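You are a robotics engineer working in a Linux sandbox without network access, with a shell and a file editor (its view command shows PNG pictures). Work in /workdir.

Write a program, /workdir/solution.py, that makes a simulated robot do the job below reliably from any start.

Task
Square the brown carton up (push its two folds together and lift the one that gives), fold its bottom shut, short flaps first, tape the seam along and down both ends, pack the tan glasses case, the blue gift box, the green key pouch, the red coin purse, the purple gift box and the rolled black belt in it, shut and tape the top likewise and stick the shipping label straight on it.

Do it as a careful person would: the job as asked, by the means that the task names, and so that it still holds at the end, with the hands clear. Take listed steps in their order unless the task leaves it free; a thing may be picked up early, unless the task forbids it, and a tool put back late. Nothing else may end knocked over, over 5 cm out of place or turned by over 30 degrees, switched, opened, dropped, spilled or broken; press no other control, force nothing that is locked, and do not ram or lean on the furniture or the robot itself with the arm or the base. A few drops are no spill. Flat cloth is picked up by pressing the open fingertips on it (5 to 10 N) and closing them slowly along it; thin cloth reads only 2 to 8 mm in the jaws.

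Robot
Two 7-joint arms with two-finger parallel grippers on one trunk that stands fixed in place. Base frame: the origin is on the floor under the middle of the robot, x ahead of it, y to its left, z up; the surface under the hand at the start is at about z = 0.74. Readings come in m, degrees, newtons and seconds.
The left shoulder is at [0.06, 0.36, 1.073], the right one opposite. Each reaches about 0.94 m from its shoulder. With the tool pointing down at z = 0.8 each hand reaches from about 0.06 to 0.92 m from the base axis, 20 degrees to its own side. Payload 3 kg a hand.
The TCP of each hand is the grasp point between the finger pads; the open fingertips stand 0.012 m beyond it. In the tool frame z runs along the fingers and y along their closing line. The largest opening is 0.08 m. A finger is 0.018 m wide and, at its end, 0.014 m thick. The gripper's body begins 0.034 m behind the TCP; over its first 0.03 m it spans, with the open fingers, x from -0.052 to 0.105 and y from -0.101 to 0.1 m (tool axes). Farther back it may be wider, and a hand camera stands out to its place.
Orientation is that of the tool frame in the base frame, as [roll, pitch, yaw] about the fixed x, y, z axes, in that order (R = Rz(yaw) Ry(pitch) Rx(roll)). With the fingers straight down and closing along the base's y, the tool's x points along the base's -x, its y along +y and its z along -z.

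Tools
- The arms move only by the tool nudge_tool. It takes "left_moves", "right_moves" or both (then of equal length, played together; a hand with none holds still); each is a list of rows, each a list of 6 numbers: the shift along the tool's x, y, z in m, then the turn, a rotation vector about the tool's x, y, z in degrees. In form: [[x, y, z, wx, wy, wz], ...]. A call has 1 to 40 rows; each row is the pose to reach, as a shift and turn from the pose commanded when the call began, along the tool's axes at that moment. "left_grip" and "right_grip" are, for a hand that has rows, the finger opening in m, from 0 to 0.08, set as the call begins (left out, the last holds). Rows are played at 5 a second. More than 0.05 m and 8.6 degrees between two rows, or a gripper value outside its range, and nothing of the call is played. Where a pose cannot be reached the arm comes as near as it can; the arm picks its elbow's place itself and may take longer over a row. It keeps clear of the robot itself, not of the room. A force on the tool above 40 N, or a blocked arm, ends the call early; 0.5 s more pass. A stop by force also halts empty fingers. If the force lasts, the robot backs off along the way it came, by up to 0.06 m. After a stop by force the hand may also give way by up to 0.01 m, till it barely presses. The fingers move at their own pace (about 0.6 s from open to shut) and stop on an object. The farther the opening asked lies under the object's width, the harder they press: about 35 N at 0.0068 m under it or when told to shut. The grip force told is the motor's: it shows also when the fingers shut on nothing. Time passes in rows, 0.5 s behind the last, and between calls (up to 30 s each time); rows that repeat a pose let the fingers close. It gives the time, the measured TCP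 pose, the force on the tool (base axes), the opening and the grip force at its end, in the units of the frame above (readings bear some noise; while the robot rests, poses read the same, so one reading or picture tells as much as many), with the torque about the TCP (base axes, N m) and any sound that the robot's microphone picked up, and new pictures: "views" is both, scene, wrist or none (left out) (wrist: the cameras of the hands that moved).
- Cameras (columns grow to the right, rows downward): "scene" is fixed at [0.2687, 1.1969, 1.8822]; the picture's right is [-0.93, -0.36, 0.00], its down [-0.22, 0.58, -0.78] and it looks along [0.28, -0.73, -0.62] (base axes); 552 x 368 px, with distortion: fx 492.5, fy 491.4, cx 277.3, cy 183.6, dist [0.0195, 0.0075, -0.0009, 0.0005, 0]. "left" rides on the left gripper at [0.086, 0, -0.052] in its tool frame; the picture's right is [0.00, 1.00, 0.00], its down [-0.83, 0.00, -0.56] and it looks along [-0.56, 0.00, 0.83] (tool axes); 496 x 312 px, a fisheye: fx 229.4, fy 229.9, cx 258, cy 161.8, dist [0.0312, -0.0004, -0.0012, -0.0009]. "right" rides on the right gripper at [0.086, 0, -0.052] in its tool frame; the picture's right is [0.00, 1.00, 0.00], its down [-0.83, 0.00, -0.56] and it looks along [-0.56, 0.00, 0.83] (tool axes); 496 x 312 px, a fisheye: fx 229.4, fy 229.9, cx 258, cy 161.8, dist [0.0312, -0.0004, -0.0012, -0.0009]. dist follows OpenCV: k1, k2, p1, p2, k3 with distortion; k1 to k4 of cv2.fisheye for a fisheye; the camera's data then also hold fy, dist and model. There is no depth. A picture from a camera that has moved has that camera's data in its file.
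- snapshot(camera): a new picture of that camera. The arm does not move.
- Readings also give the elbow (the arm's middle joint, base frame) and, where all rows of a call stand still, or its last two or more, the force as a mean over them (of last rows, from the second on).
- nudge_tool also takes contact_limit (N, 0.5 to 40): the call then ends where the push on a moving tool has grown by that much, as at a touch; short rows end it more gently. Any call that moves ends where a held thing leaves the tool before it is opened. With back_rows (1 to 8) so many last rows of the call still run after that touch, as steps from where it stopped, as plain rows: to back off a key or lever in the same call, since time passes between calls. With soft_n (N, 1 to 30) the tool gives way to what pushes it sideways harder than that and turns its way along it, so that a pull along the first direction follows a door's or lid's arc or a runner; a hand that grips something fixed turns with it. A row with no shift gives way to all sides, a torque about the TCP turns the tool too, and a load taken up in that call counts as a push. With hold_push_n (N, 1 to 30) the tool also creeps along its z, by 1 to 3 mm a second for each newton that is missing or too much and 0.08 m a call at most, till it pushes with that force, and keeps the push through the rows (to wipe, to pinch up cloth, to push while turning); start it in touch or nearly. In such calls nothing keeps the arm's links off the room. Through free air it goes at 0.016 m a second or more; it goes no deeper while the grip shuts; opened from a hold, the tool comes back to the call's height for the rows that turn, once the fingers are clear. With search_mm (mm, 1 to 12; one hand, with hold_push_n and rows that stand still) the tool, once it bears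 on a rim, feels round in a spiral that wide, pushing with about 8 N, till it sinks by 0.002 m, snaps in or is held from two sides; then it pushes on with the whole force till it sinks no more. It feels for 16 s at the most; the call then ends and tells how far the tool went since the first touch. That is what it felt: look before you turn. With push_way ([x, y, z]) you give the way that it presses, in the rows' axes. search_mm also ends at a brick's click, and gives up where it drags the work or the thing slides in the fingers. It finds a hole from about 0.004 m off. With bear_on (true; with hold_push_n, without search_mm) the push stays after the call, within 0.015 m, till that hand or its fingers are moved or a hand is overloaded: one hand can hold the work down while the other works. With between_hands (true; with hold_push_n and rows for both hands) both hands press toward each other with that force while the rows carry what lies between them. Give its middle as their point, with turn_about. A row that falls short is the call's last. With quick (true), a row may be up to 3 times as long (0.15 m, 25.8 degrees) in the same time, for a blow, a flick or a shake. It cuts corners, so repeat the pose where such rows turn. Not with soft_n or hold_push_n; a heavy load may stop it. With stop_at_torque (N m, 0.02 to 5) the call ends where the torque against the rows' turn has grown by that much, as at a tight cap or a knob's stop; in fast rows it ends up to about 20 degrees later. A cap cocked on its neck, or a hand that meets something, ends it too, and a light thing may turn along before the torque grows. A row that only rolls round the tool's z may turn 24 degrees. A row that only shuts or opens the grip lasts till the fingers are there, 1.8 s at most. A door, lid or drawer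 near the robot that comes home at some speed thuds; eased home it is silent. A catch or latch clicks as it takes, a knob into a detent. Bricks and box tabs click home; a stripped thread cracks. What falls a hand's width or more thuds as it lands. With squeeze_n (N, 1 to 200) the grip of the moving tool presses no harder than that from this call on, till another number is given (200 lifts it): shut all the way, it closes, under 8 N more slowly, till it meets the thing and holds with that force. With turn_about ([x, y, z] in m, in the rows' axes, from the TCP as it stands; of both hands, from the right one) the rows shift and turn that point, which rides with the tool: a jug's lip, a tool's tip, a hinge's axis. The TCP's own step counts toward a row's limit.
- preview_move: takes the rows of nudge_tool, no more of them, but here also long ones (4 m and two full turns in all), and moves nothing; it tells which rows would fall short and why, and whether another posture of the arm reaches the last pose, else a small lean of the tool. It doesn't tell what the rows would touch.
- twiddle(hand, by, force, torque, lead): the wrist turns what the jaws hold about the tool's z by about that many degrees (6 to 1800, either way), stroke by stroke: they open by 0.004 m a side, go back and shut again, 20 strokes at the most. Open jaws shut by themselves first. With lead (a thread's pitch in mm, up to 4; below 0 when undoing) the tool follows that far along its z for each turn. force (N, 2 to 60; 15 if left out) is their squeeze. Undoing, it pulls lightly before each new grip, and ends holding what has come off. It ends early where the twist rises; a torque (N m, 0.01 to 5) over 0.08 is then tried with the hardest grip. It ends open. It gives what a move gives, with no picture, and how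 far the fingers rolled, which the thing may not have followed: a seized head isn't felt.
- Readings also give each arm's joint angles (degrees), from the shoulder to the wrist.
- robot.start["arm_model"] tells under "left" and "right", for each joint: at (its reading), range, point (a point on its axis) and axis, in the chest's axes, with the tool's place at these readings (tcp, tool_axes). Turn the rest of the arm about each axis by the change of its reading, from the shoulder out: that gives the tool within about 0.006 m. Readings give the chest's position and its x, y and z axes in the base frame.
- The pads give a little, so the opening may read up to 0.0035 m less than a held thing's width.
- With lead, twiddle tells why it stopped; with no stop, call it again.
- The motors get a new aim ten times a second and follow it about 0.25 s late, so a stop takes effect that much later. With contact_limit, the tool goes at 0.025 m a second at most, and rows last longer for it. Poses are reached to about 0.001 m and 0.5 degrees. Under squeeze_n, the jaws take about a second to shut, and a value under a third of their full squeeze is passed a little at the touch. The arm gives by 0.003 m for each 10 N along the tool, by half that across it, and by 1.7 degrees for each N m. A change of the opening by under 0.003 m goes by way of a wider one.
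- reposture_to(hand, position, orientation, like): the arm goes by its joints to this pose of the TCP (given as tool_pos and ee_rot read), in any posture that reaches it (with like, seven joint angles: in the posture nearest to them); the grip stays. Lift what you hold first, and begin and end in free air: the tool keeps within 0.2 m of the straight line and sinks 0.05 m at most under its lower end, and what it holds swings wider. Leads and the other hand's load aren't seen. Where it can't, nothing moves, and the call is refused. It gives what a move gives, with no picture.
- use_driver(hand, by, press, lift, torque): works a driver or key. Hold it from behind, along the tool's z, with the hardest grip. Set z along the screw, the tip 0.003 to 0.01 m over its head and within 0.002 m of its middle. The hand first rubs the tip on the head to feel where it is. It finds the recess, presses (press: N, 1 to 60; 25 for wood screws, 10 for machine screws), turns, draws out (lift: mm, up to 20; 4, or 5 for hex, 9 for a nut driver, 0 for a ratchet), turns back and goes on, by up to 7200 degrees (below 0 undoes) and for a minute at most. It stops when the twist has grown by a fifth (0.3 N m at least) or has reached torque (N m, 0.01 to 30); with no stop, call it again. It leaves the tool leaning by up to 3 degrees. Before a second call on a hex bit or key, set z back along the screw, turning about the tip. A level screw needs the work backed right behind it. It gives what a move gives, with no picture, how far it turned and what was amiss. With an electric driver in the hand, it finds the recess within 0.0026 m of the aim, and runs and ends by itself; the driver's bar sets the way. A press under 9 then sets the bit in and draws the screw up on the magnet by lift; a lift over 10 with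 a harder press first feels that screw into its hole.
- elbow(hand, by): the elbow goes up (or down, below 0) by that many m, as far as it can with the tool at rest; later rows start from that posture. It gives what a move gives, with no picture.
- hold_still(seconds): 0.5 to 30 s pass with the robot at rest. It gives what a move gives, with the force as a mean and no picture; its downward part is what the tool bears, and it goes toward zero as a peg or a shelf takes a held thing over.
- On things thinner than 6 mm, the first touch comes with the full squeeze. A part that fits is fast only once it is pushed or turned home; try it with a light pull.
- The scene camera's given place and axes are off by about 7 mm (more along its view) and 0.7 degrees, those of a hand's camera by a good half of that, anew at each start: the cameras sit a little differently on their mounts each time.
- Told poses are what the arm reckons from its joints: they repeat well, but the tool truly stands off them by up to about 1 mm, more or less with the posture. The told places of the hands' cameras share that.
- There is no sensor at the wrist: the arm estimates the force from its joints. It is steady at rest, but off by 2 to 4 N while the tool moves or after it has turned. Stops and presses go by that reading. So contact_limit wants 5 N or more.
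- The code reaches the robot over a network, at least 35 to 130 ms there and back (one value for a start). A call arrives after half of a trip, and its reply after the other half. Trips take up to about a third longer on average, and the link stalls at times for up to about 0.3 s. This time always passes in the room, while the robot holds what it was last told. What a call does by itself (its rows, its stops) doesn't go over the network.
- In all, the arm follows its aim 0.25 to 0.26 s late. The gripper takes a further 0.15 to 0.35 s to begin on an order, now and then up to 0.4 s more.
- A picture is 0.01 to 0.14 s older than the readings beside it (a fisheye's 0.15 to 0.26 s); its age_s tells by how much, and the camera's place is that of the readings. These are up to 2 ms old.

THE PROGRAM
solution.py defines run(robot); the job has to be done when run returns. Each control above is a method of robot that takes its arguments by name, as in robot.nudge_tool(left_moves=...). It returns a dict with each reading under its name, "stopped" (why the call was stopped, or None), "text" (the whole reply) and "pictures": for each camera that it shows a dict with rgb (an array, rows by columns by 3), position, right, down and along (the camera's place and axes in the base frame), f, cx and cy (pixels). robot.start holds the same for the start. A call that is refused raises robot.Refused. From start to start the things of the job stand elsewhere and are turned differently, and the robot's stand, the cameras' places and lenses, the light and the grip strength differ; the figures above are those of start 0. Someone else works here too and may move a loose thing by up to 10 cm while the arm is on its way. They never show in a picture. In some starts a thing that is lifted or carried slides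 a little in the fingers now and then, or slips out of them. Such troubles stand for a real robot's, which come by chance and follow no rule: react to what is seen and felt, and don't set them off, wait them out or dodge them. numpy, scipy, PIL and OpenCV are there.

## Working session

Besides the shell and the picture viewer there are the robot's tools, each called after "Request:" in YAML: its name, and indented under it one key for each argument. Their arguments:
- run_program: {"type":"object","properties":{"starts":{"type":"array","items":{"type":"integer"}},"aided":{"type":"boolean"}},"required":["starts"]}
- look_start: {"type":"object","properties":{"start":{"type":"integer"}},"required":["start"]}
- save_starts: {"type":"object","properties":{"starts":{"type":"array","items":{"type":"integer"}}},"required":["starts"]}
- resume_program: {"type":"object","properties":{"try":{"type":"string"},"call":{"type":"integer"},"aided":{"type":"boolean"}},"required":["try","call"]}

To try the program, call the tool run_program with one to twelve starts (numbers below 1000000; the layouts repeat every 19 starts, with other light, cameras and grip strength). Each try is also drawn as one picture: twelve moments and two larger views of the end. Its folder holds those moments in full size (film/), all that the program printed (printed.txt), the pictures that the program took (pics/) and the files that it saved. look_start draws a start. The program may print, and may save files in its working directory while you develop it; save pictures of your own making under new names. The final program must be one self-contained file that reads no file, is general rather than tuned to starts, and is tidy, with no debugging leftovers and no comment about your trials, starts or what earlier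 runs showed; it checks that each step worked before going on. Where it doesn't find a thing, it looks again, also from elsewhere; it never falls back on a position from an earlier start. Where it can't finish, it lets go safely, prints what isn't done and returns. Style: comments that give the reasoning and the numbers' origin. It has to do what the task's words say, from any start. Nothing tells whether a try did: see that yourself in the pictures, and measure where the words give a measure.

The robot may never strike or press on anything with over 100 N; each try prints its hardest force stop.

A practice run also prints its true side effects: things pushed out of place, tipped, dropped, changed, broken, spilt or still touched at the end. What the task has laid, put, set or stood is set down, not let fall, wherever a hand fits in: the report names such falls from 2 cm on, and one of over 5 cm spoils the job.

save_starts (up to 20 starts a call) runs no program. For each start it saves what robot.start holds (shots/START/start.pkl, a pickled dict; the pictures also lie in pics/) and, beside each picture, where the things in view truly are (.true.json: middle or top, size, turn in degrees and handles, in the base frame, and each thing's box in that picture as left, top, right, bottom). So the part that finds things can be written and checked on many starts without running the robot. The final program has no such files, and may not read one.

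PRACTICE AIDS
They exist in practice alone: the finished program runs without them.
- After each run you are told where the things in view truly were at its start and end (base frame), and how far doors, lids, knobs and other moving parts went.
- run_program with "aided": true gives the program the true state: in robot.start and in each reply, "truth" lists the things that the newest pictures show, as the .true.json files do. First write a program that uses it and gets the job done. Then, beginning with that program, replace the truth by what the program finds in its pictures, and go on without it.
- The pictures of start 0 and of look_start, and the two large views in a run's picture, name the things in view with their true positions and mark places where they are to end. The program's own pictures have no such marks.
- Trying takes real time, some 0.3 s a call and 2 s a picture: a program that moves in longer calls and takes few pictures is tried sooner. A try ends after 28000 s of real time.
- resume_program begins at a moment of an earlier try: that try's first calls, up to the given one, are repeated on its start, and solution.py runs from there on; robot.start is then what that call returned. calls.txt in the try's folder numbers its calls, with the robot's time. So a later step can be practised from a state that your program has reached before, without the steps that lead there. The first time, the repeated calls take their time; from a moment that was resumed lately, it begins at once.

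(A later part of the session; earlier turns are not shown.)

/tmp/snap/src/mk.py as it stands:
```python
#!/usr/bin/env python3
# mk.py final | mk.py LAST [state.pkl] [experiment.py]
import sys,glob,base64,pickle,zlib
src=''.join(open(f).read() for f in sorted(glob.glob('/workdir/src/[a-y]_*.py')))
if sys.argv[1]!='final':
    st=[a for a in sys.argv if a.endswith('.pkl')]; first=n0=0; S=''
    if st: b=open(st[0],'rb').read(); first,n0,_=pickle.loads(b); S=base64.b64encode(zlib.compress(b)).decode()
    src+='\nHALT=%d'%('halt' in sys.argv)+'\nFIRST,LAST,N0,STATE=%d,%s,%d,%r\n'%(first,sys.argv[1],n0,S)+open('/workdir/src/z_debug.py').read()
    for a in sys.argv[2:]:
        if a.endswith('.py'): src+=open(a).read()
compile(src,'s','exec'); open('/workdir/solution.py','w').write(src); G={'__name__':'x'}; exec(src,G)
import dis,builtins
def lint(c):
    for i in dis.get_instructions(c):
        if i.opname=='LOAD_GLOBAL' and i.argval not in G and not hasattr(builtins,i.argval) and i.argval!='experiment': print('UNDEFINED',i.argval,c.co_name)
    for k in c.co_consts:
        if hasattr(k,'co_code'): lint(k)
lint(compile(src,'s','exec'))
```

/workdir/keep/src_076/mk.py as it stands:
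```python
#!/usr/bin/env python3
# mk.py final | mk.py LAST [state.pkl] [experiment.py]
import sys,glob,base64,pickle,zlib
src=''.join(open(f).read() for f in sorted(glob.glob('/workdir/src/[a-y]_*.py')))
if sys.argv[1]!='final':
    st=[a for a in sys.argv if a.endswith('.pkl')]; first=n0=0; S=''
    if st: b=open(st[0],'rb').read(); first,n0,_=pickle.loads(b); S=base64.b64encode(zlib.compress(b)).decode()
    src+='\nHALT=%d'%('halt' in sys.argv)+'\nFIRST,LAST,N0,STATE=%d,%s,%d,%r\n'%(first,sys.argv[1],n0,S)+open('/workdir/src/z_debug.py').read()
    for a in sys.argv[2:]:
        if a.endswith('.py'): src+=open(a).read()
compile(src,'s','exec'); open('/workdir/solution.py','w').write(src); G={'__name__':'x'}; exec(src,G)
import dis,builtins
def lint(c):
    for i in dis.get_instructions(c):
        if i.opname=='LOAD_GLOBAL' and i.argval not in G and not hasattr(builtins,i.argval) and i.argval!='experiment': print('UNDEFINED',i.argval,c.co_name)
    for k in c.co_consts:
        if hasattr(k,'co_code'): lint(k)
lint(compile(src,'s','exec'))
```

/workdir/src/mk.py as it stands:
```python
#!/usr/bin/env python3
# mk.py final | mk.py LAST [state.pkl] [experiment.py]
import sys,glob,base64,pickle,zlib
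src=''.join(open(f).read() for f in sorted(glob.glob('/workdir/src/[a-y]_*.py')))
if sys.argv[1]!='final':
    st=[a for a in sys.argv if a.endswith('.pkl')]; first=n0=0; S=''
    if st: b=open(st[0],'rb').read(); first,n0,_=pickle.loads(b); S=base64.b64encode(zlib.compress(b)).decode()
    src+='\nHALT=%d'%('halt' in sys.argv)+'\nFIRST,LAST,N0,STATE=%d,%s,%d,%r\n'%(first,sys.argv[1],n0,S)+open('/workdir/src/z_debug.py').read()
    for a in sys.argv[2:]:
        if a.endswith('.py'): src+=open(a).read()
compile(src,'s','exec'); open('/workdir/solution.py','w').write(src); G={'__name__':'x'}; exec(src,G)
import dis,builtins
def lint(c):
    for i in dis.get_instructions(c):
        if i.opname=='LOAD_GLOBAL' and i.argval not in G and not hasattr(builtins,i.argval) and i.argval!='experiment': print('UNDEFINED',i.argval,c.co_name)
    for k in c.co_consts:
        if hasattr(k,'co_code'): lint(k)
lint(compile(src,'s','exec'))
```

```bash
cd /workdir && sed -n 420,860p src/h_job.py
```

```text
    def tape_seam(self):
        # Round both edges the roller stays clear of the card, where it would catch; the tape wraps by itself.
        self.roll((ON_WALL, 0, 1), (END + 0.011, 0.008, 1), (END + 0.005, 0.016, 1),
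                  (END - 0.004, 0.02, 1), (END - 0.014, 0.021, 0))
        heights = np.arange(0.018, 0.002, -0.001)
        z = heights[self.press("right", [self.gun_at(END - 0.014, height, 0) for height in heights], Z, 5)]
        self.roll((0.04, z, 0), step=0.008)
        self.expect(self.places[CARTON], None, None)
        self.change_hold()
        self.arms.sounds = ""
        # The arm cannot fold up enough to keep the gun upright, so it leans more and more.
        self.roll((-0.05, z, -20), (-0.08, z, -35), (-0.112, z - 0.002, -50), (-0.12, z - 0.002, -55), step=0.01)
        if "rip" not in self.arms.sounds:
            raise Trouble("no tape came off the roll along the seam")
        self.roll((-END - 0.004, z, -55), (-END - 0.012, 0.008, -60), (-ON_WALL - 0.006, -0.01, -70),
                  (-ON_WALL - 0.006, -0.023, -78), step=0.006)

    def tape_near_wall(self):
        arms, top = self.arms, self.long_creases()
        arms.sounds = ""
        depths = np.arange(-0.002, 0.02, 0.002) - ON_WALL
        touch = depths[self.press("right", [self.gun_at(x, -0.023, -78) for x in depths], -top[:3, 0], 4.5)]
        for x in touch + np.arange(0.001, 0.008, 0.002):
            self.roll((x, -0.023, -78))
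            if "rip" in arms.sounds:
                break
        self.roll((x + 0.001, -TAPE_LEG, -78))
        # Standing the gun up on its roller brings the blade to the tape, at about 40 degrees.
        self.roll(*[(x, -TAPE_LEG, lean) for lean in sweep(-78, -46, 4)], step=0.02)
        for depth, lean in product((0, 0.003, 0.006), (-42, -38)):
            self.roll((x + depth, -TAPE_LEG, lean), step=0.008)
            if "snap" in arms.sounds:
                break
        self.roll((-ON_WALL - 0.05, -TAPE_LEG, lean), step=0.012)
        arms.move({"right": shift(0, -0.2, 0.05) @ top @ taping(-ON_WALL - 0.06, -0.05, -20)})
        arms.move({"left": UP @ arms.aim["left"]})
        if "rip" not in arms.sounds or "snap" not in arms.sounds:
            raise Trouble("the tape was not heard to take on the near wall and to be cut")

    def change_hold(self):
        """The left hand leaves the seam to the gun and holds the carton from the side."""
        top = self.long_creases()
        self.arms.move({"left": [shift(z=0.04) @ top @ HOLD_ASTRIDE, top @ shift(0, 0.17, 0.06) @ HOLD_ASTRIDE,
                                 top @ shift(-0.03, 0.08, 0.05) @ HOLD_ASIDE, top @ shift(z=0.02) @ HOLD_ASIDE]})
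        self.arms.land({"left": top @ HOLD_ASIDE})

    def seal(self):
        """One strip: up the far wall, along the seam toward the robot, and down the near wall."""
        if self.strip_cut:      # the gun has slipped on its way back
            self.fetch_gun()
        else:
            self.bring_to_station()
            self.park("right")
            self.travel({"left": shift(z=0.11) @ self.long_creases() @ HOLD_ASTRIDE}, grip=0.08)
            self.arms.land({"left": self.long_creases() @ HOLD_ASTRIDE})
            self.fetch_gun()
            if self.is_raised(GUN):     # it has fallen on an item, and the grip is only exact from the table
                self.put_back()
                self.fetch_gun()
            self.raise_gun()
            self.tape_far_wall()
            self.tape_seam()
            self.tape_near_wall()
            self.strip_cut = True
        self.put_back()
        self.strip_cut, self.gun_home = False, None
        for where, contrast in self.tape_contrasts().items():
            if contrast < 0.08:
                raise Trouble(f"no tape is seen on the {where}")

    def tape_contrasts(self):
        """By how much the strip's log red/blue exceeds that of the card beside it; tape gives 0.5, in shade 0.2."""
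        self.watch_carton()
        top = self.long_creases()
        hand = "left" if top[1, 3] > 0.025 else "right"     # the one that is nearer to the far wall
        self.park(OTHER[hand])
        self.travel({hand: top @ level(END, 0, -130 * SIDE[hand], 0) @ pose((-0.05, 0, 0.05), rot(Y, 15) @ DOWN)})
        far, = self.look(hand)
        self.travel({hand: top @ pose((-END - 0.05, 0, 0.1), DOWN)})
        near, = self.look(hand)
        self.park(hand)

        def contrast(view, start, end):
            middle, *sides = (np.mean(view.tones_along(top @ shift(y=y), start, end) @ (1, -1, 0))
                              for y in (0, -0.05, 0.05))
            return middle - np.mean(sides)

        return {"far wall": contrast(far, (END, 0, -0.015), (END, 0, -0.035)),
                "seam's far half": contrast(near, (0.02, 0, BOARD / 2), (0.1, 0, BOARD / 2)),
                "seam's near half": contrast(near, (-0.02, 0, BOARD / 2), (-0.11, 0, BOARD / 2)),
                "near wall": contrast(near, (-END, 0, -0.015), (-END, 0, -0.035))}

    # ---- turning it over and opening the top

    def turn_over(self):
        """Clamp the long walls and roll the carton end over end."""
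        self.watch_carton()
        start = self.places[CARTON] @ shift(z=ON_FLAPS)
        goal = level(0.665, self.station[1, 3], -5)
        high, end = shift(z=0.07) @ start, goal @ shift(z=ON_BOTTOM + 0.001)

        def below(hand, room):      # fingers pointing a little up, so that the camera clears the flaps
            return clamping(hand, FLANK + room, -0.01, -180, -12)

        def rolling(hand):
            reach = FLANK - 0.004
            return ([high @ clamping(hand, reach, 0.01 * cos(roll), roll) for roll in sweep(-180, 0, 6)]
                    + [between(high, shift(z=0.08) @ end, share) @ clamping(hand, reach, 0.01, 0, 30 * share)
                       for share in np.linspace(0.2, 1, 5)]
                    + [shift(z=0.008) @ end @ clamping_low(hand, -0.004)])

        self.park(*HANDS)
        self.travel({hand: start @ below(hand, 0.03) for hand in HANDS}, grip=0.07)
        self.clamp(both(start, below, [-0.004]))
        self.arms.move({hand: rolling(hand) for hand in HANDS}, step=0.02)
        self.arms.move(both(end, clamping_low, [-0.004]), step=0.004)
        self.arms.move(both(end, clamping_low, [0.022]), step=0.01)
        self.middle = ON_BOTTOM
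        self.expect(goal, 0, 0)

    def spread(self, creases, tool, opening):
        self.travel({hand: UP @ creases @ tool(hand, -9) for hand in HANDS}, grip=opening)
        self.arms.move(both(creases, tool, sweep(-9, 70, 10)))
        self.arms.move(both(creases, tool, sweep(70, 10, 10)))
        self.arms.move({hand: UP @ self.arms.aim[hand] for hand in HANDS})

    def spread_long_flaps(self):
        """Upright flaps would be in the wrist's way when the hand reaches down to the floor."""
        self.park(*HANDS)
        self.watch_carton()
        self.spread(self.long_creases(), spreading_long, 0.08)
        self.expect(self.places[CARTON], 0, SPREAD)

    def turn_for_packing(self):
        def near_short_flap(_):
            return pose((BOARD / 2 - END, 0, ON_BOTTOM + SHORT_CREASE + FLAP - 0.013), rot(Z, -90) @ DOWN)

        self.turn_carton("left", near_short_flap, 0, packing_place(self.station))

    def spread_short_flaps(self):
        self.watch_carton()
        self.spread(self.short_creases(), spreading_short, 0.06)
        self.expect(self.places[CARTON], SPREAD, SPREAD)

    # ---- packing

    def floor(self):
        return self.places[CARTON] @ level(0, 0, 90, FLOOR)

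    def pack(self, name):
        item, (y, level_, push_to) = ITEMS[name], PACKING[name]
        if name not in self.places:     # it is inside already
            return

        def hold_now():
            return packing_hold(name, self.places[name], self.obstacles(name))

        for _ in range(4):
            if not self.free_item(name, self.obstacles()[-1:], hold_now):
                self.survey([other for other in PACKING if other in self.places])
                raise Trouble(f"the fingers cannot get at the {name}")
            hold = hold_now()
            if self.approach(name, hold):
                break
        else:
            raise Trouble(f"the {name} is not seen clearly")
        hand, way = hold.hand, np.sign(push_to)
        self.pick(name, hold)
        load = self.load
        self.travel({hand: self.floor() @ inside(0, 0.26)}, load.corners)
        if self.locate(CARTON, self.look(hand)) is None:
            raise Trouble("the carton is not seen under the hand")
        # The gripper is nearly as long as the carton; tilting it takes the fingers farther toward an end.
        # The stack's first item comes down on the roomy side too, so that no finger lands on a neighbour.
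        floor, side = self.floor(), way or int(level_ < 0)

        def over(y, tilt, room):
            height = level_ + room + item.grip_height * cos(tilt) + item.width / 2 * abs(sin(tilt))
            return floor @ inside(y, height, tilt)

        way_down = [inside(0, 0.23), inside(0, 0.14), inside(0.022 * side, 0.11, 12 * side)]
        self.arms.move({hand: [floor @ tool for tool in way_down] + [over(0.022 * side, 12 * side, 0.02)]}, step=0.03)
        self.put_down(hand, [over(0.022 * side, 12 * side, 0.006), over(y, 12 * way, 0.006), over(y, 12 * way, 0)],
                      item.width + 0.007)
        del self.places[name]
        self.arms.move({hand: floor @ inside(y, max(level_, 0) + item.height + 0.028, 12 * way)})
        if way:
            self.push_along(hand, floor, item, way, abs(push_to))
        self.leave_carton(hand)
        if self.spot_inside(name, hand) is None:
            self.lost = load
            raise Trouble(f"the {name} is not seen in the carton")

    def leave_carton(self, hand):
        way_up = [shift(z=0.04) @ self.arms.aim[hand]] + [self.floor() @ inside(0, height) for height in (0.15, 0.26)]
        self.arms.move({hand: way_up}, rest=2)
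        self.arms.settle(hand)

    def spot_inside(self, name, hand):
        """From above the carton: where along the seam an item shows, or None."""
        item, (view,) = ITEMS[name], self.look(hand)
        grid = np.stack(np.meshgrid(sweep(-WIDTH / 2, WIDTH / 2, 0.003), sweep(-LENGTH / 2, LENGTH / 2, 0.003),
                                    [PACKING[name].level + item.height]), -1)[:, :, 0]
        own = cv2.blur(sample(view.mask(item.shape.colours[:1]), view.project(apply(self.floor(), grid))), (5, 5)) > 0.6
        # Its main colour covers half of its top or more; the other items' rims make up less than a tenth.
        seen = own.mean() * LENGTH * WIDTH > 0.2 * item.length * item.width
        return np.median(grid[own][:, 1]) if seen else None

    def push_along(self, hand, floor, item, way, distance):
        """Shut fingers go down beside the item; as they open, the back of one pushes it toward the end."""
        height, behind = item.height, -way * max(0.026, item.width / 2)
        over = [floor @ inside(0, height + 0.028), floor @ inside(behind, height + 0.028, -15 * way)]
        self.arms.move({hand: over}, grip=0)
        self.arms.move({hand: floor @ inside(behind, height + 0.002, -15 * way)}, contact_limit=8)
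        upright = floor @ inside(-way * FINGER_THICKNESS, height - 0.002)
        self.arms.move({hand: upright}, step=0.005, turn=3)
        opening = min(0.08, 2 * distance)
        end = floor @ inside(way * (distance - FINGER_THICKNESS - opening / 2), height - 0.002)
        self.arms.move({hand: [upright] * 3 + [end]}, step=0.005, grip=opening)

    # ---- labelling

    def label_site(self):
        """As the leaflet on the table shows it: lengthwise, in the middle of one long flap."""
        return self.long_creases() @ shift(0, -FLANK / 2, BOARD / 2)

    def peel_label(self):
        self.watch_carton()
        self.park("right")
        self.visit(LABEL, {"left": pose((-0.03, 0, 0.24), rot(Y, -10) @ rot(Z, -90) @ DOWN)}, grip=0.08)
        label, (tool, opening) = self.places[LABEL] @ shift(z=FEEDER_HEIGHT), pinching_tab(0)
        self.arms.move({"left": [label @ shift(-0.02, 0, z) @ tool for z in (0.06, -0.003)]}, grip=opening)
        self.arms.move({"left": label @ shift(z=-0.002) @ tool}, step=0.005, rest=2)
        for tool, opening in map(pinching_tab, (20, 38, TAB_PITCH)):
            self.arms.move({"left": label @ tool}, step=0.003, grip=opening, rest=4, squeeze_n=15)
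        self.arms.move({"left": label @ shift(-0.024, 0, 0.018) @ tool}, step=0.002)
        self.arms.move({"left": label @ shift(-0.03, 0, 0.11) @ tool}, step=0.02, rest=2)
        far_end = np.linspace((0.05, 0.01, 0), (0.05, 0.03, 0), 20)
        if self.look("left")[0].share(["white"], apply(label, far_end)) > 0.5:
            raise Trouble("the label stayed on its feeder")

    def lay_label(self):
        arms = self.arms
        if arms.opening("left") > 0.01:     # they were opened after a trouble; the label hangs on by its glue
            arms.grip("left", 0, squeeze=15)
        for x, z in ((0, 0.2), (-0.06, 0.26), (0.06, 0.24)):
            watching = self.label_site() @ pose((x, -0.19, z), rot(Z, 90) @ DOWN)
            self.travel({"left": self.label_site() @ laying_label(65, 0.09), "right": watching}, LABEL_LOAD)
            if self.locate(CARTON, self.look(*HANDS)) is not None:
                break
        else:
            raise Trouble("the carton is not seen under the label")
        site = self.label_site()
        arms.move({"left": [site @ laying_label(65, room) for room in (0.04, 0.01)]})
        arms.move({"left": [site @ laying_label(angle, 0.001) for angle in sweep(65, 0, 5)]}, step=0.008)
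        # The glue holds on the lower finger too, so the right hand keeps the label down while it is drawn off.
        way_in = [site @ shift(0.03, -0.03) @ holding_label(0.06), site @ holding_label(0.008)]
        arms.move({"right": way_in}, grip=0.01)
        self.press("right", [site @ holding_label(-depth) for depth in np.arange(0, 0.01, 0.0015)], Z, 7)
        arms.grip("left", 0.012)
        arms.move({"left": arms.aim["left"] @ shift(z=-0.03)}, step=0.004)
        arms.move({"right": way_in[::-1] + [watching]})

    def press_label(self):
        """Press each third on, near its sides and in its middle; 6 mm beyond the touch give about 12 N."""
        site = self.label_site()
        self.park("left")
        self.travel({"right": site @ at((TAB, 0, 0.05), DOWN)})
        for opening, x in product((0.04, 0.004), (TAB, 0, -TAB)):
            above, pressed = (site @ at((x, 0, z), DOWN) for z in (0.01, -0.006))
            self.arms.move({"right": above}, grip=opening, rest=4)
            self.arms.move({"right": [pressed] * 5 + [above]}, step=0.002)
            self.arms.settle("right")
        self.check_label()

    def check_label(self):
        self.watch_carton()
        expected = self.label_site() @ shift(z=-FEEDER_HEIGHT)
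        (seen,), (support,) = fit(self.look(*HANDS), [(LABEL_SHAPE, expected)], (12, 5, 2))
        if support < FOUND or apart(seen, expected)[1] > 5:
            raise Trouble("the label is not seen lying straight on the carton")

    # ---- after a trouble

    def withdraw(self, trouble):
        """Get the hands out of the work, and empty."""
        arms = self.arms
        if not self.load:
            arms.retrace()
        elif isinstance(trouble, Slipped):
            if self.load.name == GUN:
                self.gun_home = self.load.taken_at
            self.lost, self.load, arms.trail = self.lost or self.load, None, []
        else:
            if self.load.name == GUN and arms.aim["right"][2, 2] > -0.3:
                # The raised gun comes off the card, then leaves to the right and stands up about its roller.
                off = shift(z=0.008) @ arms.aim["right"] @ shift(0.012, 0.02)
                aside = at(apply(off, ROLLER) + (-0.03, -0.2, 0), taping(0, 0, -10)[:3, :3], ROLLER)
                with suppress(Trouble):
                    arms.move({"right": [off, aside]}, step=0.012)
            self.put_back()
        self.park(*HANDS)

    def is_raised(self, name):
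        return self.places[name][2, 3] > TABLE + 0.004

    def look_for_fallen(self, name):
        """Note where a thing is, on whichever face and on whatever it has landed; gives its attitude."""
        attitudes = ATTITUDES.get(name, [name])
        for attitude in attitudes:
            self.places.pop(attitude, None)
        for views in self.overview():
            found = []
            for raised, attitude in product((0, 0.015, 0.045, 0.075), attitudes):
                support, place = self.find(attitude, views, None, raised)
                found.append((support - 0.1 * bool(raised), attitude, place))   # free to tilt, any shape fits better
            support, attitude, place = max(found, key=lambda option: option[0])
            if support > CLEAR:
                break
        if support < FOUND:
            raise Trouble(f"the {name} is not seen on the table")
        for other in PACKING.keys() & self.places.keys():       # it may have knocked them aside
            self.locate(other, views)
        self.places[attitude] = place
        if not self.is_raised(attitude):
            self.places[attitude] = flattened(place)
        return attitude

    def lay_flat(self, name):
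        """Get an item that has slipped from the fingers to lie flat on the table again."""
        for _ in range(5):
            attitude = self.look_for_fallen(name)
            place, obstacles = self.places[attitude], self.obstacles(attitude)
            if self.is_raised(attitude):
                plan = plan_shift(attitude, place, obstacles, obstacles[-1:], self.bare, [attitude])
            elif attitude != name:
                plan = plan_toppling(attitude, place, obstacles)
            else:
                return
            if plan is None:
                raise Trouble(f"the fingers cannot get at the {attitude}")
            self.shift_item(attitude, *plan)
        raise Trouble(f"the {name} does not lie flat")

    def fish_out(self, load):
        """If a load has fallen into the carton, take it back to the table, so that it can be set down properly.

        Gives False if it stays inside.
        """
        name, hand, floor = load.name, load.hand, self.floor()
        self.travel({hand: floor @ inside(0, 0.26)}, grip=0.08)
        for _ in range(3):
            y = self.spot_inside(name, hand)
            if y is None:
                return True
            # The gripper can go 15 mm off the middle. A finger that lands on the item draws it along as it shuts.
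            way_down = [floor @ inside(np.clip(y, -0.015, 0.015), height)
                        for height in (0.13, PACKING[name].level + ITEMS[name].grip_height)]
            self.arms.move({hand: way_down[0]}, step=0.03, grip=0.08)
            self.arms.move({hand: way_down[1]}, contact_limit=7)
            if self.arms.grip(hand, 0, squeeze=25) > 0.018:
                self.load = load
            self.leave_carton(hand)
            if self.load:
                self.put_back()
                return True
        return False

    def take_stock(self):
        """Find what has left the fingers, and see where the trouble has left the carton."""
        if self.lost and self.lost.name == GUN:
            self.look_for_fallen(GUN)
        elif self.lost and self.short == SPREAD and not self.fish_out(self.lost):
            print(f"The {self.lost.name} stays where it has fallen into the carton: the fingers cannot get at it.")
            self.places.pop(self.lost.name, None)
        elif self.lost:
            self.lay_flat(self.lost.name)
        self.lost = None
        if self.walls is None:
            self.see_walls()
        if CARTON in self.places:
            self.watch_carton()

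    # ---- the whole

    def steps(self):
        return [("look over the table", self.look_around),
                ("make room round the carton", self.make_room),
                ("square the carton up", self.square_up),
                ("stand it bottom up", self.stand_up),
                ("fold the short bottom flaps", partial(self.fold_short_flaps, 156, 20)),
                ("turn the bottom's seam to the robot", self.turn_for_taping),
                ("fold the long bottom flaps", self.fold_long_flaps),
                ("tape the bottom", self.seal),
                ("turn the carton over", self.turn_over),
                ("spread the long top flaps", self.spread_long_flaps),
                ("turn the carton for packing", self.turn_for_packing),
                ("spread the short top flaps", self.spread_short_flaps),
                *[(f"pack the {name}", partial(self.pack, name)) for name in PACKING],
                ("fold the short top flaps", partial(self.fold_short_flaps, 149, 120)),
                ("turn the top's seam to the robot", self.turn_for_taping),
                ("fold the long top flaps", self.fold_long_flaps),
                ("tape the top", self.seal),
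                ("peel the label off its feeder", self.peel_label),
                ("lay the label on the top", self.lay_label),
                ("press the label on", self.press_label),
                ("take the hands away", partial(self.park, *HANDS))]

    def do(self):
        steps, troubles, setbacks = self.steps(), [], (Trouble, self.arms.robot.Refused)
        while steps and len(troubles) < TRIES:
            text, step = steps[0]
            try:
                if troubles:
                    self.withdraw(troubles[-1])
                    self.take_stock()
                step()
                steps, troubles = steps[1:], []
            except setbacks as trouble:
                print(f"Trying to {text}: {trouble}.")
                troubles.append(trouble)
        if troubles:
            with suppress(*setbacks):
                self.withdraw(troubles[-1])
        print("Not done: " + "; ".join(text for text, _ in steps) if steps else "Done.")


def run(robot):
    Job(robot).do()
```

```bash
cd /workdir && src/mk.py final && awk 'length>120{print FILENAME": "FNR}' solution.py; wc -l solution.py; OMP_NUM_THREADS=1 timeout 560 python3 dev/dry.py "range(19)" 2>&1 | tail -30; src/mk.py final
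```

```text
2232 solution.py
0 st-0.00 t49 sh5 1:l shipping@slide129 1, 2:l arm-carton@square_up220 -8 
1 st-0.00 t42 sh5 2:l arm-carton@square_up220 -5, 17:l arm-carton@pick87 -3 
2 st-0.00 t24 sh2 2:l arm-carton@square_up220 -8 
3 st-0.00 t30 sh3 2:l arm-carton@square_up220 -9 
4 st0.16 t29 sh3 2:l arm-carton@square_up220 -4 
5 st0.07 t20 sh2 2:l arm-carton@square_up220 -4 
6 st-0.00 t40 sh3 2:l arm-carton@square_up220 -8, 14:r j7@pack590 5 
7 st0.12 t23 sh2 2:l arm-carton@square_up220 -5 
8 st0.04 t32 sh3 2:l arm-carton@square_up220 -5 
9 st0.01 t38 sh4 2:l arm-carton@square_up220 -5 
10 st-0.00 t22 sh2 2:l arm-carton@square_up220 -9, 17:l shipping@pick95 0 
11 st0.03 t25 sh3 2:l arm-carton@square_up220 -5 
12 st0.03 t30 sh3 2:l arm-carton@square_up220 -5 
13 st0.01 t24 sh3 2:l arm-carton@square_up220 -6 
14 st0.04 t26 sh3 2:l arm-carton@square_up220 -4 
15 st-0.00 t18 sh2 2:l arm-carton@square_up220 -7 
16 st-0.00 t16 sh1 2:l arm-carton@square_up220 -6 
17 st0.05 t24 sh2 2:l arm-carton@square_up220 -5 
18 st-0.00 t16 sh1 2:l arm-carton@square_up220 -7 
```

```bash
cd /workdir && src/mk.py final && tail -5 solution.py && ls runs | tail -3 && cp solution.py keep/final_079.py && rm -rf keep/src_079 && cp -r src keep/src_079
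```

```text
        print("Not done: " + "; ".join(text for text, _ in steps) if steps else "Done.")


def run(robot):
    Job(robot).do()
078_start314
078_start320
078_start321
```

Request:
run_program:
  starts: [333,334,335,336,337,338,339,340,341,342,346,349]

```text
start 333: the program ran to its end; ended at 1374 s after 514 calls; force stops 1, the hardest at 40 N; side effects: none; picture: runs/079_start333/film.png
truly, at the start (base frame, m): brown carton middle [0.661, 0.109, 0.742], turned -77.0 degrees; tan glasses case middle [0.684, 0.504, 0.756], turned -168.0 degrees; brown carton inside top [0.617, 0.099, 0.828], turned -77.0 degrees; blue gift box middle [0.778, -0.435, 0.751], turned 63.0 degrees; green key pouch middle [0.593, -0.416, 0.751], turned 174.0 degrees; red coin purse middle [0.886, 0.221, 0.752], turned -104.0 degrees; purple gift box middle [0.891, -0.411, 0.754], turned 103.0 degrees; rolled black belt middle [0.673, 0.353, 0.755], turned 165.0 degrees; shipping label middle [0.769, 0.365, 0.815], turned -82.0 degrees; brown carton back bottom flap middle [0.607, -0.078, 0.752], turned to 0.0 degrees (shut 90.0, open 0.0); brown carton back wall middle [0.699, -0.057, 0.752], turned to 178.0 degrees (shut 90.0, open 0.0); red tape gun middle [0.794, -0.251, 0.769], turned 17.0 degrees; brown carton left bottom flap middle [0.565, 0.123, 0.749], turned to 0.0 degrees (shut 90.0, open 0.0); brown carton back top flap middle [0.79, -0.036, 0.752], turned to 0.0 degrees (shut 90.0, open 0.0); brown carton front bottom flap middle [0.569, 0.088, 0.742], turned to 0.0 degrees (shut 90.0, open 0.0); brown carton left wall middle [0.653, 0.143, 0.749], turned to 2.0 degrees (shut 90.0, open 0.0)
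truly, at the end (base frame, m): brown carton middle [0.634, -0.089, 0.792], turned 168.0 degrees; shipping label middle [0.639, -0.045, 0.845], turned -102.0 degrees; label feeder middle [0.794, 0.369, 0.777], turned -82.0 degrees; brown carton front top flap middle [0.643, -0.047, 0.843], turned to 90.2 degrees (shut 90.0, open 0.0); red tape gun middle [0.79, -0.249, 0.769], turned 17.0 degrees; brown carton back top flap middle [0.657, 0.04, 0.843], turned to 90.1 degrees (shut 90.0, open 0.0); brown carton back wall middle [0.666, 0.082, 0.792], turned to 91.8 degrees (shut 90.0, open 0.0); brown carton right top flap middle [0.573, 0.014, 0.839], turned to 89.9 degrees (shut 90.0, open 0.0)
truly, parts that move: brown carton back bottom flap turns from 90 (shut) to 0 (open) degrees: 0 at the start, 0 to 90.3 on the way, 90 at the end; brown carton back wall turns from 90 (shut) to 0 (open) degrees: 178 at the start, 47.8 to 178 on the way, 91.8 at the end; brown carton left bottom flap turns from 90 (shut) to 0 (open) degrees: 0 at the start, 0 to 149.2 on the way, 89.7 at the end; brown carton back top flap turns from 90 (shut) to 0 (open) degrees: 0 at the start, -68.3 to 90.3 on the way, 90.1 at the end; brown carton front bottom flap turns from 90 (shut) to 0 (open) degrees: 0 at the start, 0 to 90.3 on the way, 90 at the end; brown carton left wall turns from 90 (shut) to 0 (open) degrees: 2 at the start, 2 to 132.2 on the way, 88.2 at the end; brown carton left top flap turns from 90 (shut) to 0 (open) degrees: 0 at the start, -68.5 to 142.7 on the way, 89.9 at the end; brown carton front top flap turns from 90 (shut) to 0 (open) degrees: 0 at the start, -67.2 to 90.3 on the way, 90.2 at the end
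Trying to pack the rolled black belt: the fingers shut to 0.000 m on the rolled black belt.
Trying to tape the top: a move was stopped: stopped in row 9 (right hand): the force on the tool passed its limit at 40 N (the readings are from after the stop); the commanded pose is now the measured one.
Done.

start 334: the program ran to its end; ended at 1338 s after 503 calls; force stops 0; side effects: none; picture: runs/079_start334/film.png
truly, at the start (base frame, m): brown carton middle [0.738, 0.185, 0.742], turned -90.0 degrees; tan glasses case middle [0.602, 0.573, 0.756], turned 57.0 degrees; brown carton inside top [0.693, 0.185, 0.828], turned -90.0 degrees; blue gift box middle [0.793, -0.341, 0.751], turned 30.0 degrees; green key pouch middle [0.672, -0.406, 0.751], turned -81.0 degrees; red coin purse middle [0.743, 0.367, 0.752], turned 148.0 degrees; purple gift box middle [0.914, -0.332, 0.754], turned 66.0 degrees; rolled black belt middle [0.618, 0.445, 0.755], turned -17.0 degrees; shipping label middle [0.848, 0.45, 0.815], turned -90.0 degrees; brown carton left bottom flap middle [0.648, 0.22, 0.749], turned to 0.0 degrees (shut 90.0, open 0.0); brown carton right bottom flap middle [0.648, -0.02, 0.745], turned to -0.0 degrees (shut 90.0, open 0.0); brown carton back bottom flap middle [0.644, 0.015, 0.752], turned to 0.0 degrees (shut 90.0, open 0.0); brown carton front bottom flap middle [0.644, 0.185, 0.742], turned to 0.0 degrees (shut 90.0, open 0.0); red tape gun middle [0.752, -0.2, 0.769], turned 0.0 degrees; brown carton back wall middle [0.738, 0.015, 0.752], turned to 178.0 degrees (shut 90.0, open 0.0); brown carton left wall middle [0.738, 0.22, 0.749], turned to 2.0 degrees (shut 90.0, open 0.0)
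truly, at the end (base frame, m): brown carton middle [0.632, -0.068, 0.792], turned 169.0 degrees; shipping label middle [0.639, -0.027, 0.845], turned -101.0 degrees; brown carton back top flap middle [0.653, 0.061, 0.843], turned to 90.1 degrees (shut 90.0, open 0.0); brown carton back wall middle [0.662, 0.103, 0.792], turned to 91.8 degrees (shut 90.0, open 0.0); red tape gun middle [0.744, -0.201, 0.769], turned 1.0 degrees; brown carton right top flap middle [0.57, 0.034, 0.839], turned to 89.9 degrees (shut 90.0, open 0.0); brown carton front top flap middle [0.641, -0.026, 0.843], turned to 90.2 degrees (shut 90.0, open 0.0); brown carton right wall middle [0.527, 0.041, 0.792], turned to 88.2 degrees (shut 90.0, open 0.0); label feeder middle [0.874, 0.45, 0.777], turned -90.0 degrees
truly, parts that move: brown carton left bottom flap turns from 90 (shut) to 0 (open) degrees: 0 at the start, 0 to 149.4 on the way, 89.7 at the end; brown carton right bottom flap turns from 90 (shut) to 0 (open) degrees: -0 at the start, -0 to 149.9 on the way, 89.7 at the end; brown carton back bottom flap turns from 90 (shut) to 0 (open) degrees: 0 at the start, 0 to 90.3 on the way, 90 at the end; brown carton front bottom flap turns from 90 (shut) to 0 (open) degrees: 0 at the start, 0 to 90.3 on the way, 90 at the end; brown carton back wall turns from 90 (shut) to 0 (open) degrees: 178 at the start, 48 to 178 on the way, 91.8 at the end; brown carton left wall turns from 90 (shut) to 0 (open) degrees: 2 at the start, 2 to 132 on the way, 88.2 at the end; brown carton back top flap turns from 90 (shut) to 0 (open) degrees: 0 at the start, -67.9 to 90.3 on the way, 90.1 at the end; brown carton left top flap turns from 90 (shut) to 0 (open) degrees: 0 at the start, -68.7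 to 142.7 on the way, 89.9 at the end
Trying to pack the tan glasses case: the load slipped out of the fingers.
Trying to pack the purple gift box: the load slipped out of the fingers.
Done.

start 335: the program ran to its end; ended at 1319 s after 507 calls; force stops 1, the hardest at 40 N; side effects: none; picture: runs/079_start335/film.png
truly, at the start (base frame, m): brown carton middle [0.738, 0.185, 0.742], turned -90.0 degrees; tan glasses case middle [0.621, 0.502, 0.756], turned -87.0 degrees; brown carton inside top [0.693, 0.185, 0.828], turned -90.0 degrees; blue gift box middle [0.763, -0.32, 0.751], turned -2.0 degrees; green key pouch middle [0.686, -0.401, 0.751], turned 168.0 degrees; red coin purse middle [0.939, 0.263, 0.752], turned 51.0 degrees; purple gift box middle [0.887, -0.383, 0.754], turned 143.0 degrees; rolled black belt middle [0.753, 0.417, 0.755], turned -167.0 degrees; shipping label middle [0.848, 0.45, 0.815], turned -90.0 degrees; brown carton left bottom flap middle [0.648, 0.22, 0.749], turned to 0.0 degrees (shut 90.0, open 0.0); brown carton front bottom flap middle [0.644, 0.185, 0.742], turned to 0.0 degrees (shut 90.0, open 0.0); brown carton left wall middle [0.738, 0.22, 0.749], turned to 2.0 degrees (shut 90.0, open 0.0); red tape gun middle [0.752, -0.2, 0.769], turned 0.0 degrees; brown carton back bottom flap middle [0.644, 0.015, 0.752], turned to 0.0 degrees (shut 90.0, open 0.0); brown carton back wall middle [0.738, 0.015, 0.752], turned to 178.0 degrees (shut 90.0, open 0.0); brown carton left top flap middle [0.828, 0.22, 0.749], turned to 0.0 degrees (shut 90.0, open 0.0)
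truly, at the end (base frame, m): brown carton middle [0.63, -0.069, 0.792], turned 168.0 degrees; shipping label middle [0.638, -0.027, 0.845], turned -102.0 degrees; brown carton back top flap middle [0.652, 0.06, 0.843], turned to 90.0 degrees (shut 90.0, open 0.0); brown carton back wall middle [0.661, 0.102, 0.792], turned to 91.7 degrees (shut 90.0, open 0.0); red tape gun middle [0.746, -0.197, 0.769], turned 1.0 degrees; brown carton right top flap middle [0.569, 0.034, 0.839], turned to 89.9 degrees (shut 90.0, open 0.0); brown carton front top flap middle [0.639, -0.027, 0.843], turned to 90.2 degrees (shut 90.0, open 0.0); brown carton right wall middle [0.526, 0.042, 0.792], turned to 88.3 degrees (shut 90.0, open 0.0); label feeder middle [0.874, 0.45, 0.777], turned -90.0 degrees
truly, parts that move: brown carton left bottom flap turns from 90 (shut) to 0 (open) degrees: 0 at the start, 0 to 149.1 on the way, 89.7 at the end; brown carton front bottom flap turns from 90 (shut) to 0 (open) degrees: 0 at the start, 0 to 90.3 on the way, 90 at the end; brown carton left wall turns from 90 (shut) to 0 (open) degrees: 2 at the start, 2 to 132.1 on the way, 88.3 at the end; brown carton back bottom flap turns from 90 (shut) to 0 (open) degrees: 0 at the start, 0 to 90.2 on the way, 90 at the end; brown carton back wall turns from 90 (shut) to 0 (open) degrees: 178 at the start, 47.9 to 178 on the way, 91.7 at the end; brown carton left top flap turns from 90 (shut) to 0 (open) degrees: 0 at the start, -67.6 to 142.7 on the way, 89.9 at the end; brown carton back top flap turns from 90 (shut) to 0 (open) degrees: 0 at the start, -68.5 to 90.2 on the way, 90 at the end; brown carton front top flap turns from 90 (shut) to 0 (open) degrees: 0 at the start, -66.8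 to 90.3 on the way, 90.2 at the end
Trying to square the carton up: a move was stopped: stopped in row 4 (left hand): the force on the tool passed its limit at 40 N (the readings are from after the stop); the commanded pose is now the measured one.
Trying to tape the top: the tape gun has turned in the fingers.
Done.

start 336: the program ran to its end; ended at 1303 s after 505 calls; force stops 0; side effects: none; picture: runs/079_start336/film.png
truly, at the start (base frame, m): brown carton middle [0.74, 0.131, 0.742], turned -94.0 degrees; tan glasses case middle [0.641, 0.493, 0.756], turned 31.0 degrees; brown carton inside top [0.696, 0.134, 0.828], turned -94.0 degrees; blue gift box middle [0.716, -0.388, 0.751], turned -26.0 degrees; green key pouch middle [0.584, -0.386, 0.751], turned 49.0 degrees; red coin purse middle [0.695, 0.333, 0.752], turned -156.0 degrees; purple gift box middle [0.837, -0.381, 0.754], turned 169.0 degrees; rolled black belt middle [0.59, 0.314, 0.755], turned -162.0 degrees; shipping label middle [0.821, 0.357, 0.815], turned -82.0 degrees; brown carton back bottom flap middle [0.635, -0.032, 0.752], turned to 0.0 degrees (shut 90.0, open 0.0); red tape gun middle [0.718, -0.228, 0.769], turned -10.0 degrees; brown carton back wall middle [0.729, -0.038, 0.752], turned to 178.0 degrees (shut 90.0, open 0.0); brown carton left bottom flap middle [0.653, 0.172, 0.749], turned to 0.0 degrees (shut 90.0, open 0.0); label feeder middle [0.847, 0.36, 0.777], turned -82.0 degrees; brown carton front bottom flap middle [0.646, 0.137, 0.742], turned to 0.0 degrees (shut 90.0, open 0.0); brown carton left wall middle [0.742, 0.166, 0.749], turned to 2.0 degrees (shut 90.0, open 0.0)
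truly, at the end (base frame, m): brown carton middle [0.63, -0.08, 0.792], turned 169.0 degrees; shipping label middle [0.64, -0.039, 0.845], turned -101.0 degrees; red tape gun middle [0.713, -0.229, 0.769], turned -8.0 degrees; brown carton back top flap middle [0.652, 0.048, 0.843], turned to 90.0 degrees (shut 90.0, open 0.0); label feeder middle [0.847, 0.36, 0.777], turned -82.0 degrees; brown carton back wall middle [0.66, 0.091, 0.792], turned to 91.6 degrees (shut 90.0, open 0.0); brown carton front top flap middle [0.639, -0.038, 0.843], turned to 90.2 degrees (shut 90.0, open 0.0); brown carton right top flap middle [0.568, 0.022, 0.839], turned to 89.9 degrees (shut 90.0, open 0.0)
truly, parts that move: brown carton back bottom flap turns from 90 (shut) to 0 (open) degrees: 0 at the start, 0 to 90.1 on the way, 90 at the end; brown carton back wall turns from 90 (shut) to 0 (open) degrees: 178 at the start, 47.9 to 178 on the way, 91.6 at the end; brown carton left bottom flap turns from 90 (shut) to 0 (open) degrees: 0 at the start, 0 to 149.7 on the way, 89.7 at the end; brown carton front bottom flap turns from 90 (shut) to 0 (open) degrees: 0 at the start, 0 to 90.3 on the way, 90 at the end; brown carton left wall turns from 90 (shut) to 0 (open) degrees: 2 at the start, 2 to 132.1 on the way, 88.4 at the end; brown carton back top flap turns from 90 (shut) to 0 (open) degrees: 0 at the start, -67.9 to 90.2 on the way, 90 at the end; brown carton left top flap turns from 90 (shut) to 0 (open) degrees: 0 at the start, -68.7 to 142.8 on the way, 89.9 at the end; brown carton right bottom flap turns from 90 (shut) to 0 (open) degrees: -0 at the start, -0 to 149.7 on the way, 89.7 at the end
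Trying to make room round the carton: the hand felt nothing where it was to press.
Trying to make room round the carton: the carton did not slide along.
Done.

start 337: the program ran to its end; ended at 1185 s after 460 calls; force stops 0; side effects: none; picture: runs/079_start337/film.png
truly, at the start (base frame, m): brown carton middle [0.722, 0.219, 0.742], turned -99.0 degrees; tan glasses case middle [0.595, 0.487, 0.756], turned 85.0 degrees; brown carton inside top [0.678, 0.226, 0.828], turned -99.0 degrees; blue gift box middle [0.69, -0.403, 0.751], turned 49.0 degrees; green key pouch middle [0.643, -0.31, 0.751], turned 1.0 degrees; red coin purse middle [0.733, 0.552, 0.752], turned -172.0 degrees; purple gift box middle [0.82, -0.335, 0.754], turned 39.0 degrees; rolled black belt middle [0.715, 0.412, 0.755], turned 70.0 degrees; shipping label middle [0.856, 0.486, 0.815], turned -108.0 degrees; brown carton left bottom flap middle [0.638, 0.267, 0.749], turned to 0.0 degrees (shut 90.0, open 0.0); red tape gun middle [0.73, -0.196, 0.769], turned 5.0 degrees; brown carton front bottom flap middle [0.629, 0.233, 0.742], turned to 0.0 degrees (shut 90.0, open 0.0); brown carton left wall middle [0.727, 0.254, 0.749], turned to 2.0 degrees (shut 90.0, open 0.0); brown carton right wall middle [0.691, 0.016, 0.745], turned to 2.0 degrees (shut 90.0, open 0.0); brown carton back wall middle [0.696, 0.051, 0.752], turned to 178.0 degrees (shut 90.0, open 0.0); brown carton right bottom flap middle [0.602, 0.03, 0.745], turned to -0.0 degrees (shut 90.0, open 0.0)
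truly, at the end (base frame, m): brown carton middle [0.629, -0.047, 0.792], turned 170.0 degrees; shipping label middle [0.637, -0.006, 0.845], turned -100.0 degrees; brown carton back top flap middle [0.648, 0.082, 0.843], turned to 90.0 degrees (shut 90.0, open 0.0); brown carton back wall middle [0.656, 0.124, 0.792], turned to 91.7 degrees (shut 90.0, open 0.0); brown carton right top flap middle [0.565, 0.054, 0.839], turned to 89.9 degrees (shut 90.0, open 0.0); red tape gun middle [0.723, -0.194, 0.769], turned 5.0 degrees; brown carton right wall middle [0.523, 0.061, 0.792], turned to 88.3 degrees (shut 90.0, open 0.0); brown carton front top flap middle [0.637, -0.005, 0.843], turned to 90.2 degrees (shut 90.0, open 0.0)
truly, parts that move: brown carton left bottom flap turns from 90 (shut) to 0 (open) degrees: 0 at the start, 0 to 149.4 on the way, 89.7 at the end; brown carton front bottom flap turns from 90 (shut) to 0 (open) degrees: 0 at the start, 0 to 90.3 on the way, 90 at the end; brown carton left wall turns from 90 (shut) to 0 (open) degrees: 2 at the start, 2 to 131.9 on the way, 88.3 at the end; brown carton right wall turns from 90 (shut) to 0 (open) degrees: 2 at the start, 2 to 90.1 on the way, 88.3 at the end; brown carton back wall turns from 90 (shut) to 0 (open) degrees: 178 at the start, 48.1 to 178 on the way, 91.7 at the end; brown carton right bottom flap turns from 90 (shut) to 0 (open) degrees: -0 at the start, -0 to 149.2 on the way, 89.7 at the end; brown carton back bottom flap turns from 90 (shut) to 0 (open) degrees: 0 at the start, 0 to 90.3 on the way, 90 at the end; brown carton back top flap turns from 90 (shut) to 0 (open) degrees: 0 at the start, -67.3 to 90.2 on the way, 90 at the end
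Done.

start 338: the program ran to its end; ended at 1268 s after 470 calls; force stops 0; side effects: none; picture: runs/079_start338/film.png
truly, at the start (base frame, m): brown carton middle [0.738, 0.085, 0.742], turned -90.0 degrees; tan glasses case middle [0.608, 0.483, 0.756], turned -77.0 degrees; brown carton inside top [0.693, 0.085, 0.828], turned -90.0 degrees; blue gift box middle [0.819, -0.485, 0.751], turned 177.0 degrees; green key pouch middle [0.603, -0.438, 0.751], turned 75.0 degrees; red coin purse middle [0.736, 0.469, 0.752], turned 40.0 degrees; purple gift box middle [0.919, -0.475, 0.754], turned -99.0 degrees; rolled black belt middle [0.61, 0.356, 0.755], turned -43.0 degrees; shipping label middle [0.848, 0.35, 0.815], turned -90.0 degrees; brown carton back bottom flap middle [0.644, -0.085, 0.752], turned to 0.0 degrees (shut 90.0, open 0.0); brown carton back wall middle [0.738, -0.085, 0.752], turned to 178.0 degrees (shut 90.0, open 0.0); red tape gun middle [0.752, -0.3, 0.769], turned 0.0 degrees; brown carton back top flap middle [0.832, -0.085, 0.752], turned to 0.0 degrees (shut 90.0, open 0.0); brown carton left bottom flap middle [0.648, 0.12, 0.749], turned to 0.0 degrees (shut 90.0, open 0.0); brown carton front bottom flap middle [0.644, 0.085, 0.742], turned to 0.0 degrees (shut 90.0, open 0.0); brown carton left wall middle [0.738, 0.12, 0.749], turned to 2.0 degrees (shut 90.0, open 0.0)
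truly, at the end (base frame, m): brown carton middle [0.634, -0.089, 0.792], turned 168.0 degrees; shipping label middle [0.637, -0.045, 0.845], turned -102.0 degrees; red tape gun middle [0.746, -0.295, 0.769], turned 1.0 degrees; brown carton front top flap middle [0.643, -0.047, 0.843], turned to 90.2 degrees (shut 90.0, open 0.0); brown carton back top flap middle [0.657, 0.04, 0.843], turned to 90.0 degrees (shut 90.0, open 0.0); brown carton back wall middle [0.666, 0.082, 0.792], turned to 91.8 degrees (shut 90.0, open 0.0); brown carton right top flap middle [0.573, 0.014, 0.839], turned to 89.9 degrees (shut 90.0, open 0.0); label feeder middle [0.874, 0.35, 0.777], turned -90.0 degrees
truly, parts that move: brown carton back bottom flap turns from 90 (shut) to 0 (open) degrees: 0 at the start, 0 to 90 on the way, 90 at the end; brown carton back wall turns from 90 (shut) to 0 (open) degrees: 178 at the start, 47.7 to 178 on the way, 91.8 at the end; brown carton back top flap turns from 90 (shut) to 0 (open) degrees: 0 at the start, -67.3 to 90.2 on the way, 90 at the end; brown carton left bottom flap turns from 90 (shut) to 0 (open) degrees: 0 at the start, 0 to 149.4 on the way, 89.7 at the end; brown carton front bottom flap turns from 90 (shut) to 0 (open) degrees: 0 at the start, 0 to 90.3 on the way, 90 at the end; brown carton left wall turns from 90 (shut) to 0 (open) degrees: 2 at the start, 2 to 132.3 on the way, 88.2 at the end; brown carton left top flap turns from 90 (shut) to 0 (open) degrees: 0 at the start, -67.7 to 142.7 on the way, 89.9 at the end; brown carton right bottom flap turns from 90 (shut) to 0 (open) degrees: -0 at the start, -0 to 148.3 on the way, 89.7 at the end
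Trying to make room round the carton: the carton did not slide along.
Done.

start 339: the program ran to its end; ended at 1190 s after 440 calls; force stops 0; side effects: none; picture: runs/079_start339/film.png
truly, at the start (base frame, m): brown carton middle [0.669, 0.104, 0.742], turned -92.0 degrees; tan glasses case middle [0.71, 0.363, 0.756], turned -109.0 degrees; brown carton inside top [0.624, 0.106, 0.828], turned -92.0 degrees; blue gift box middle [0.634, -0.452, 0.751], turned 81.0 degrees; green key pouch middle [0.746, -0.416, 0.751], turned -7.0 degrees; red coin purse middle [0.595, 0.32, 0.752], turned -87.0 degrees; purple gift box middle [0.917, -0.451, 0.754], turned -139.0 degrees; rolled black belt middle [0.601, 0.54, 0.755], turned -67.0 degrees; shipping label middle [0.83, 0.424, 0.815], turned -101.0 degrees; brown carton back bottom flap middle [0.57, -0.063, 0.752], turned to 0.0 degrees (shut 90.0, open 0.0); brown carton back wall middle [0.664, -0.065, 0.752], turned to 178.0 degrees (shut 90.0, open 0.0); brown carton left bottom flap middle [0.58, 0.142, 0.749], turned to 0.0 degrees (shut 90.0, open 0.0); brown carton left wall middle [0.67, 0.139, 0.749], turned to 2.0 degrees (shut 90.0, open 0.0); brown carton front bottom flap middle [0.575, 0.107, 0.742], turned to 0.0 degrees (shut 90.0, open 0.0); brown carton back top flap middle [0.758, -0.068, 0.752], turned to 0.0 degrees (shut 90.0, open 0.0); red tape gun middle [0.777, -0.269, 0.769], turned 7.0 degrees
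truly, at the end (base frame, m): brown carton middle [0.633, -0.089, 0.792], turned 168.0 degrees; shipping label middle [0.641, -0.046, 0.845], turned -102.0 degrees; red tape gun middle [0.772, -0.267, 0.769], turned 9.0 degrees; brown carton front top flap middle [0.642, -0.047, 0.843], turned to 90.2 degrees (shut 90.0, open 0.0); brown carton back top flap middle [0.655, 0.04, 0.843], turned to 89.9 degrees (shut 90.0, open 0.0); label feeder middle [0.855, 0.419, 0.777], turned -101.0 degrees; brown carton back wall middle [0.664, 0.082, 0.792], turned to 91.8 degrees (shut 90.0, open 0.0); brown carton right top flap middle [0.572, 0.014, 0.839], turned to 89.9 degrees (shut 90.0, open 0.0)
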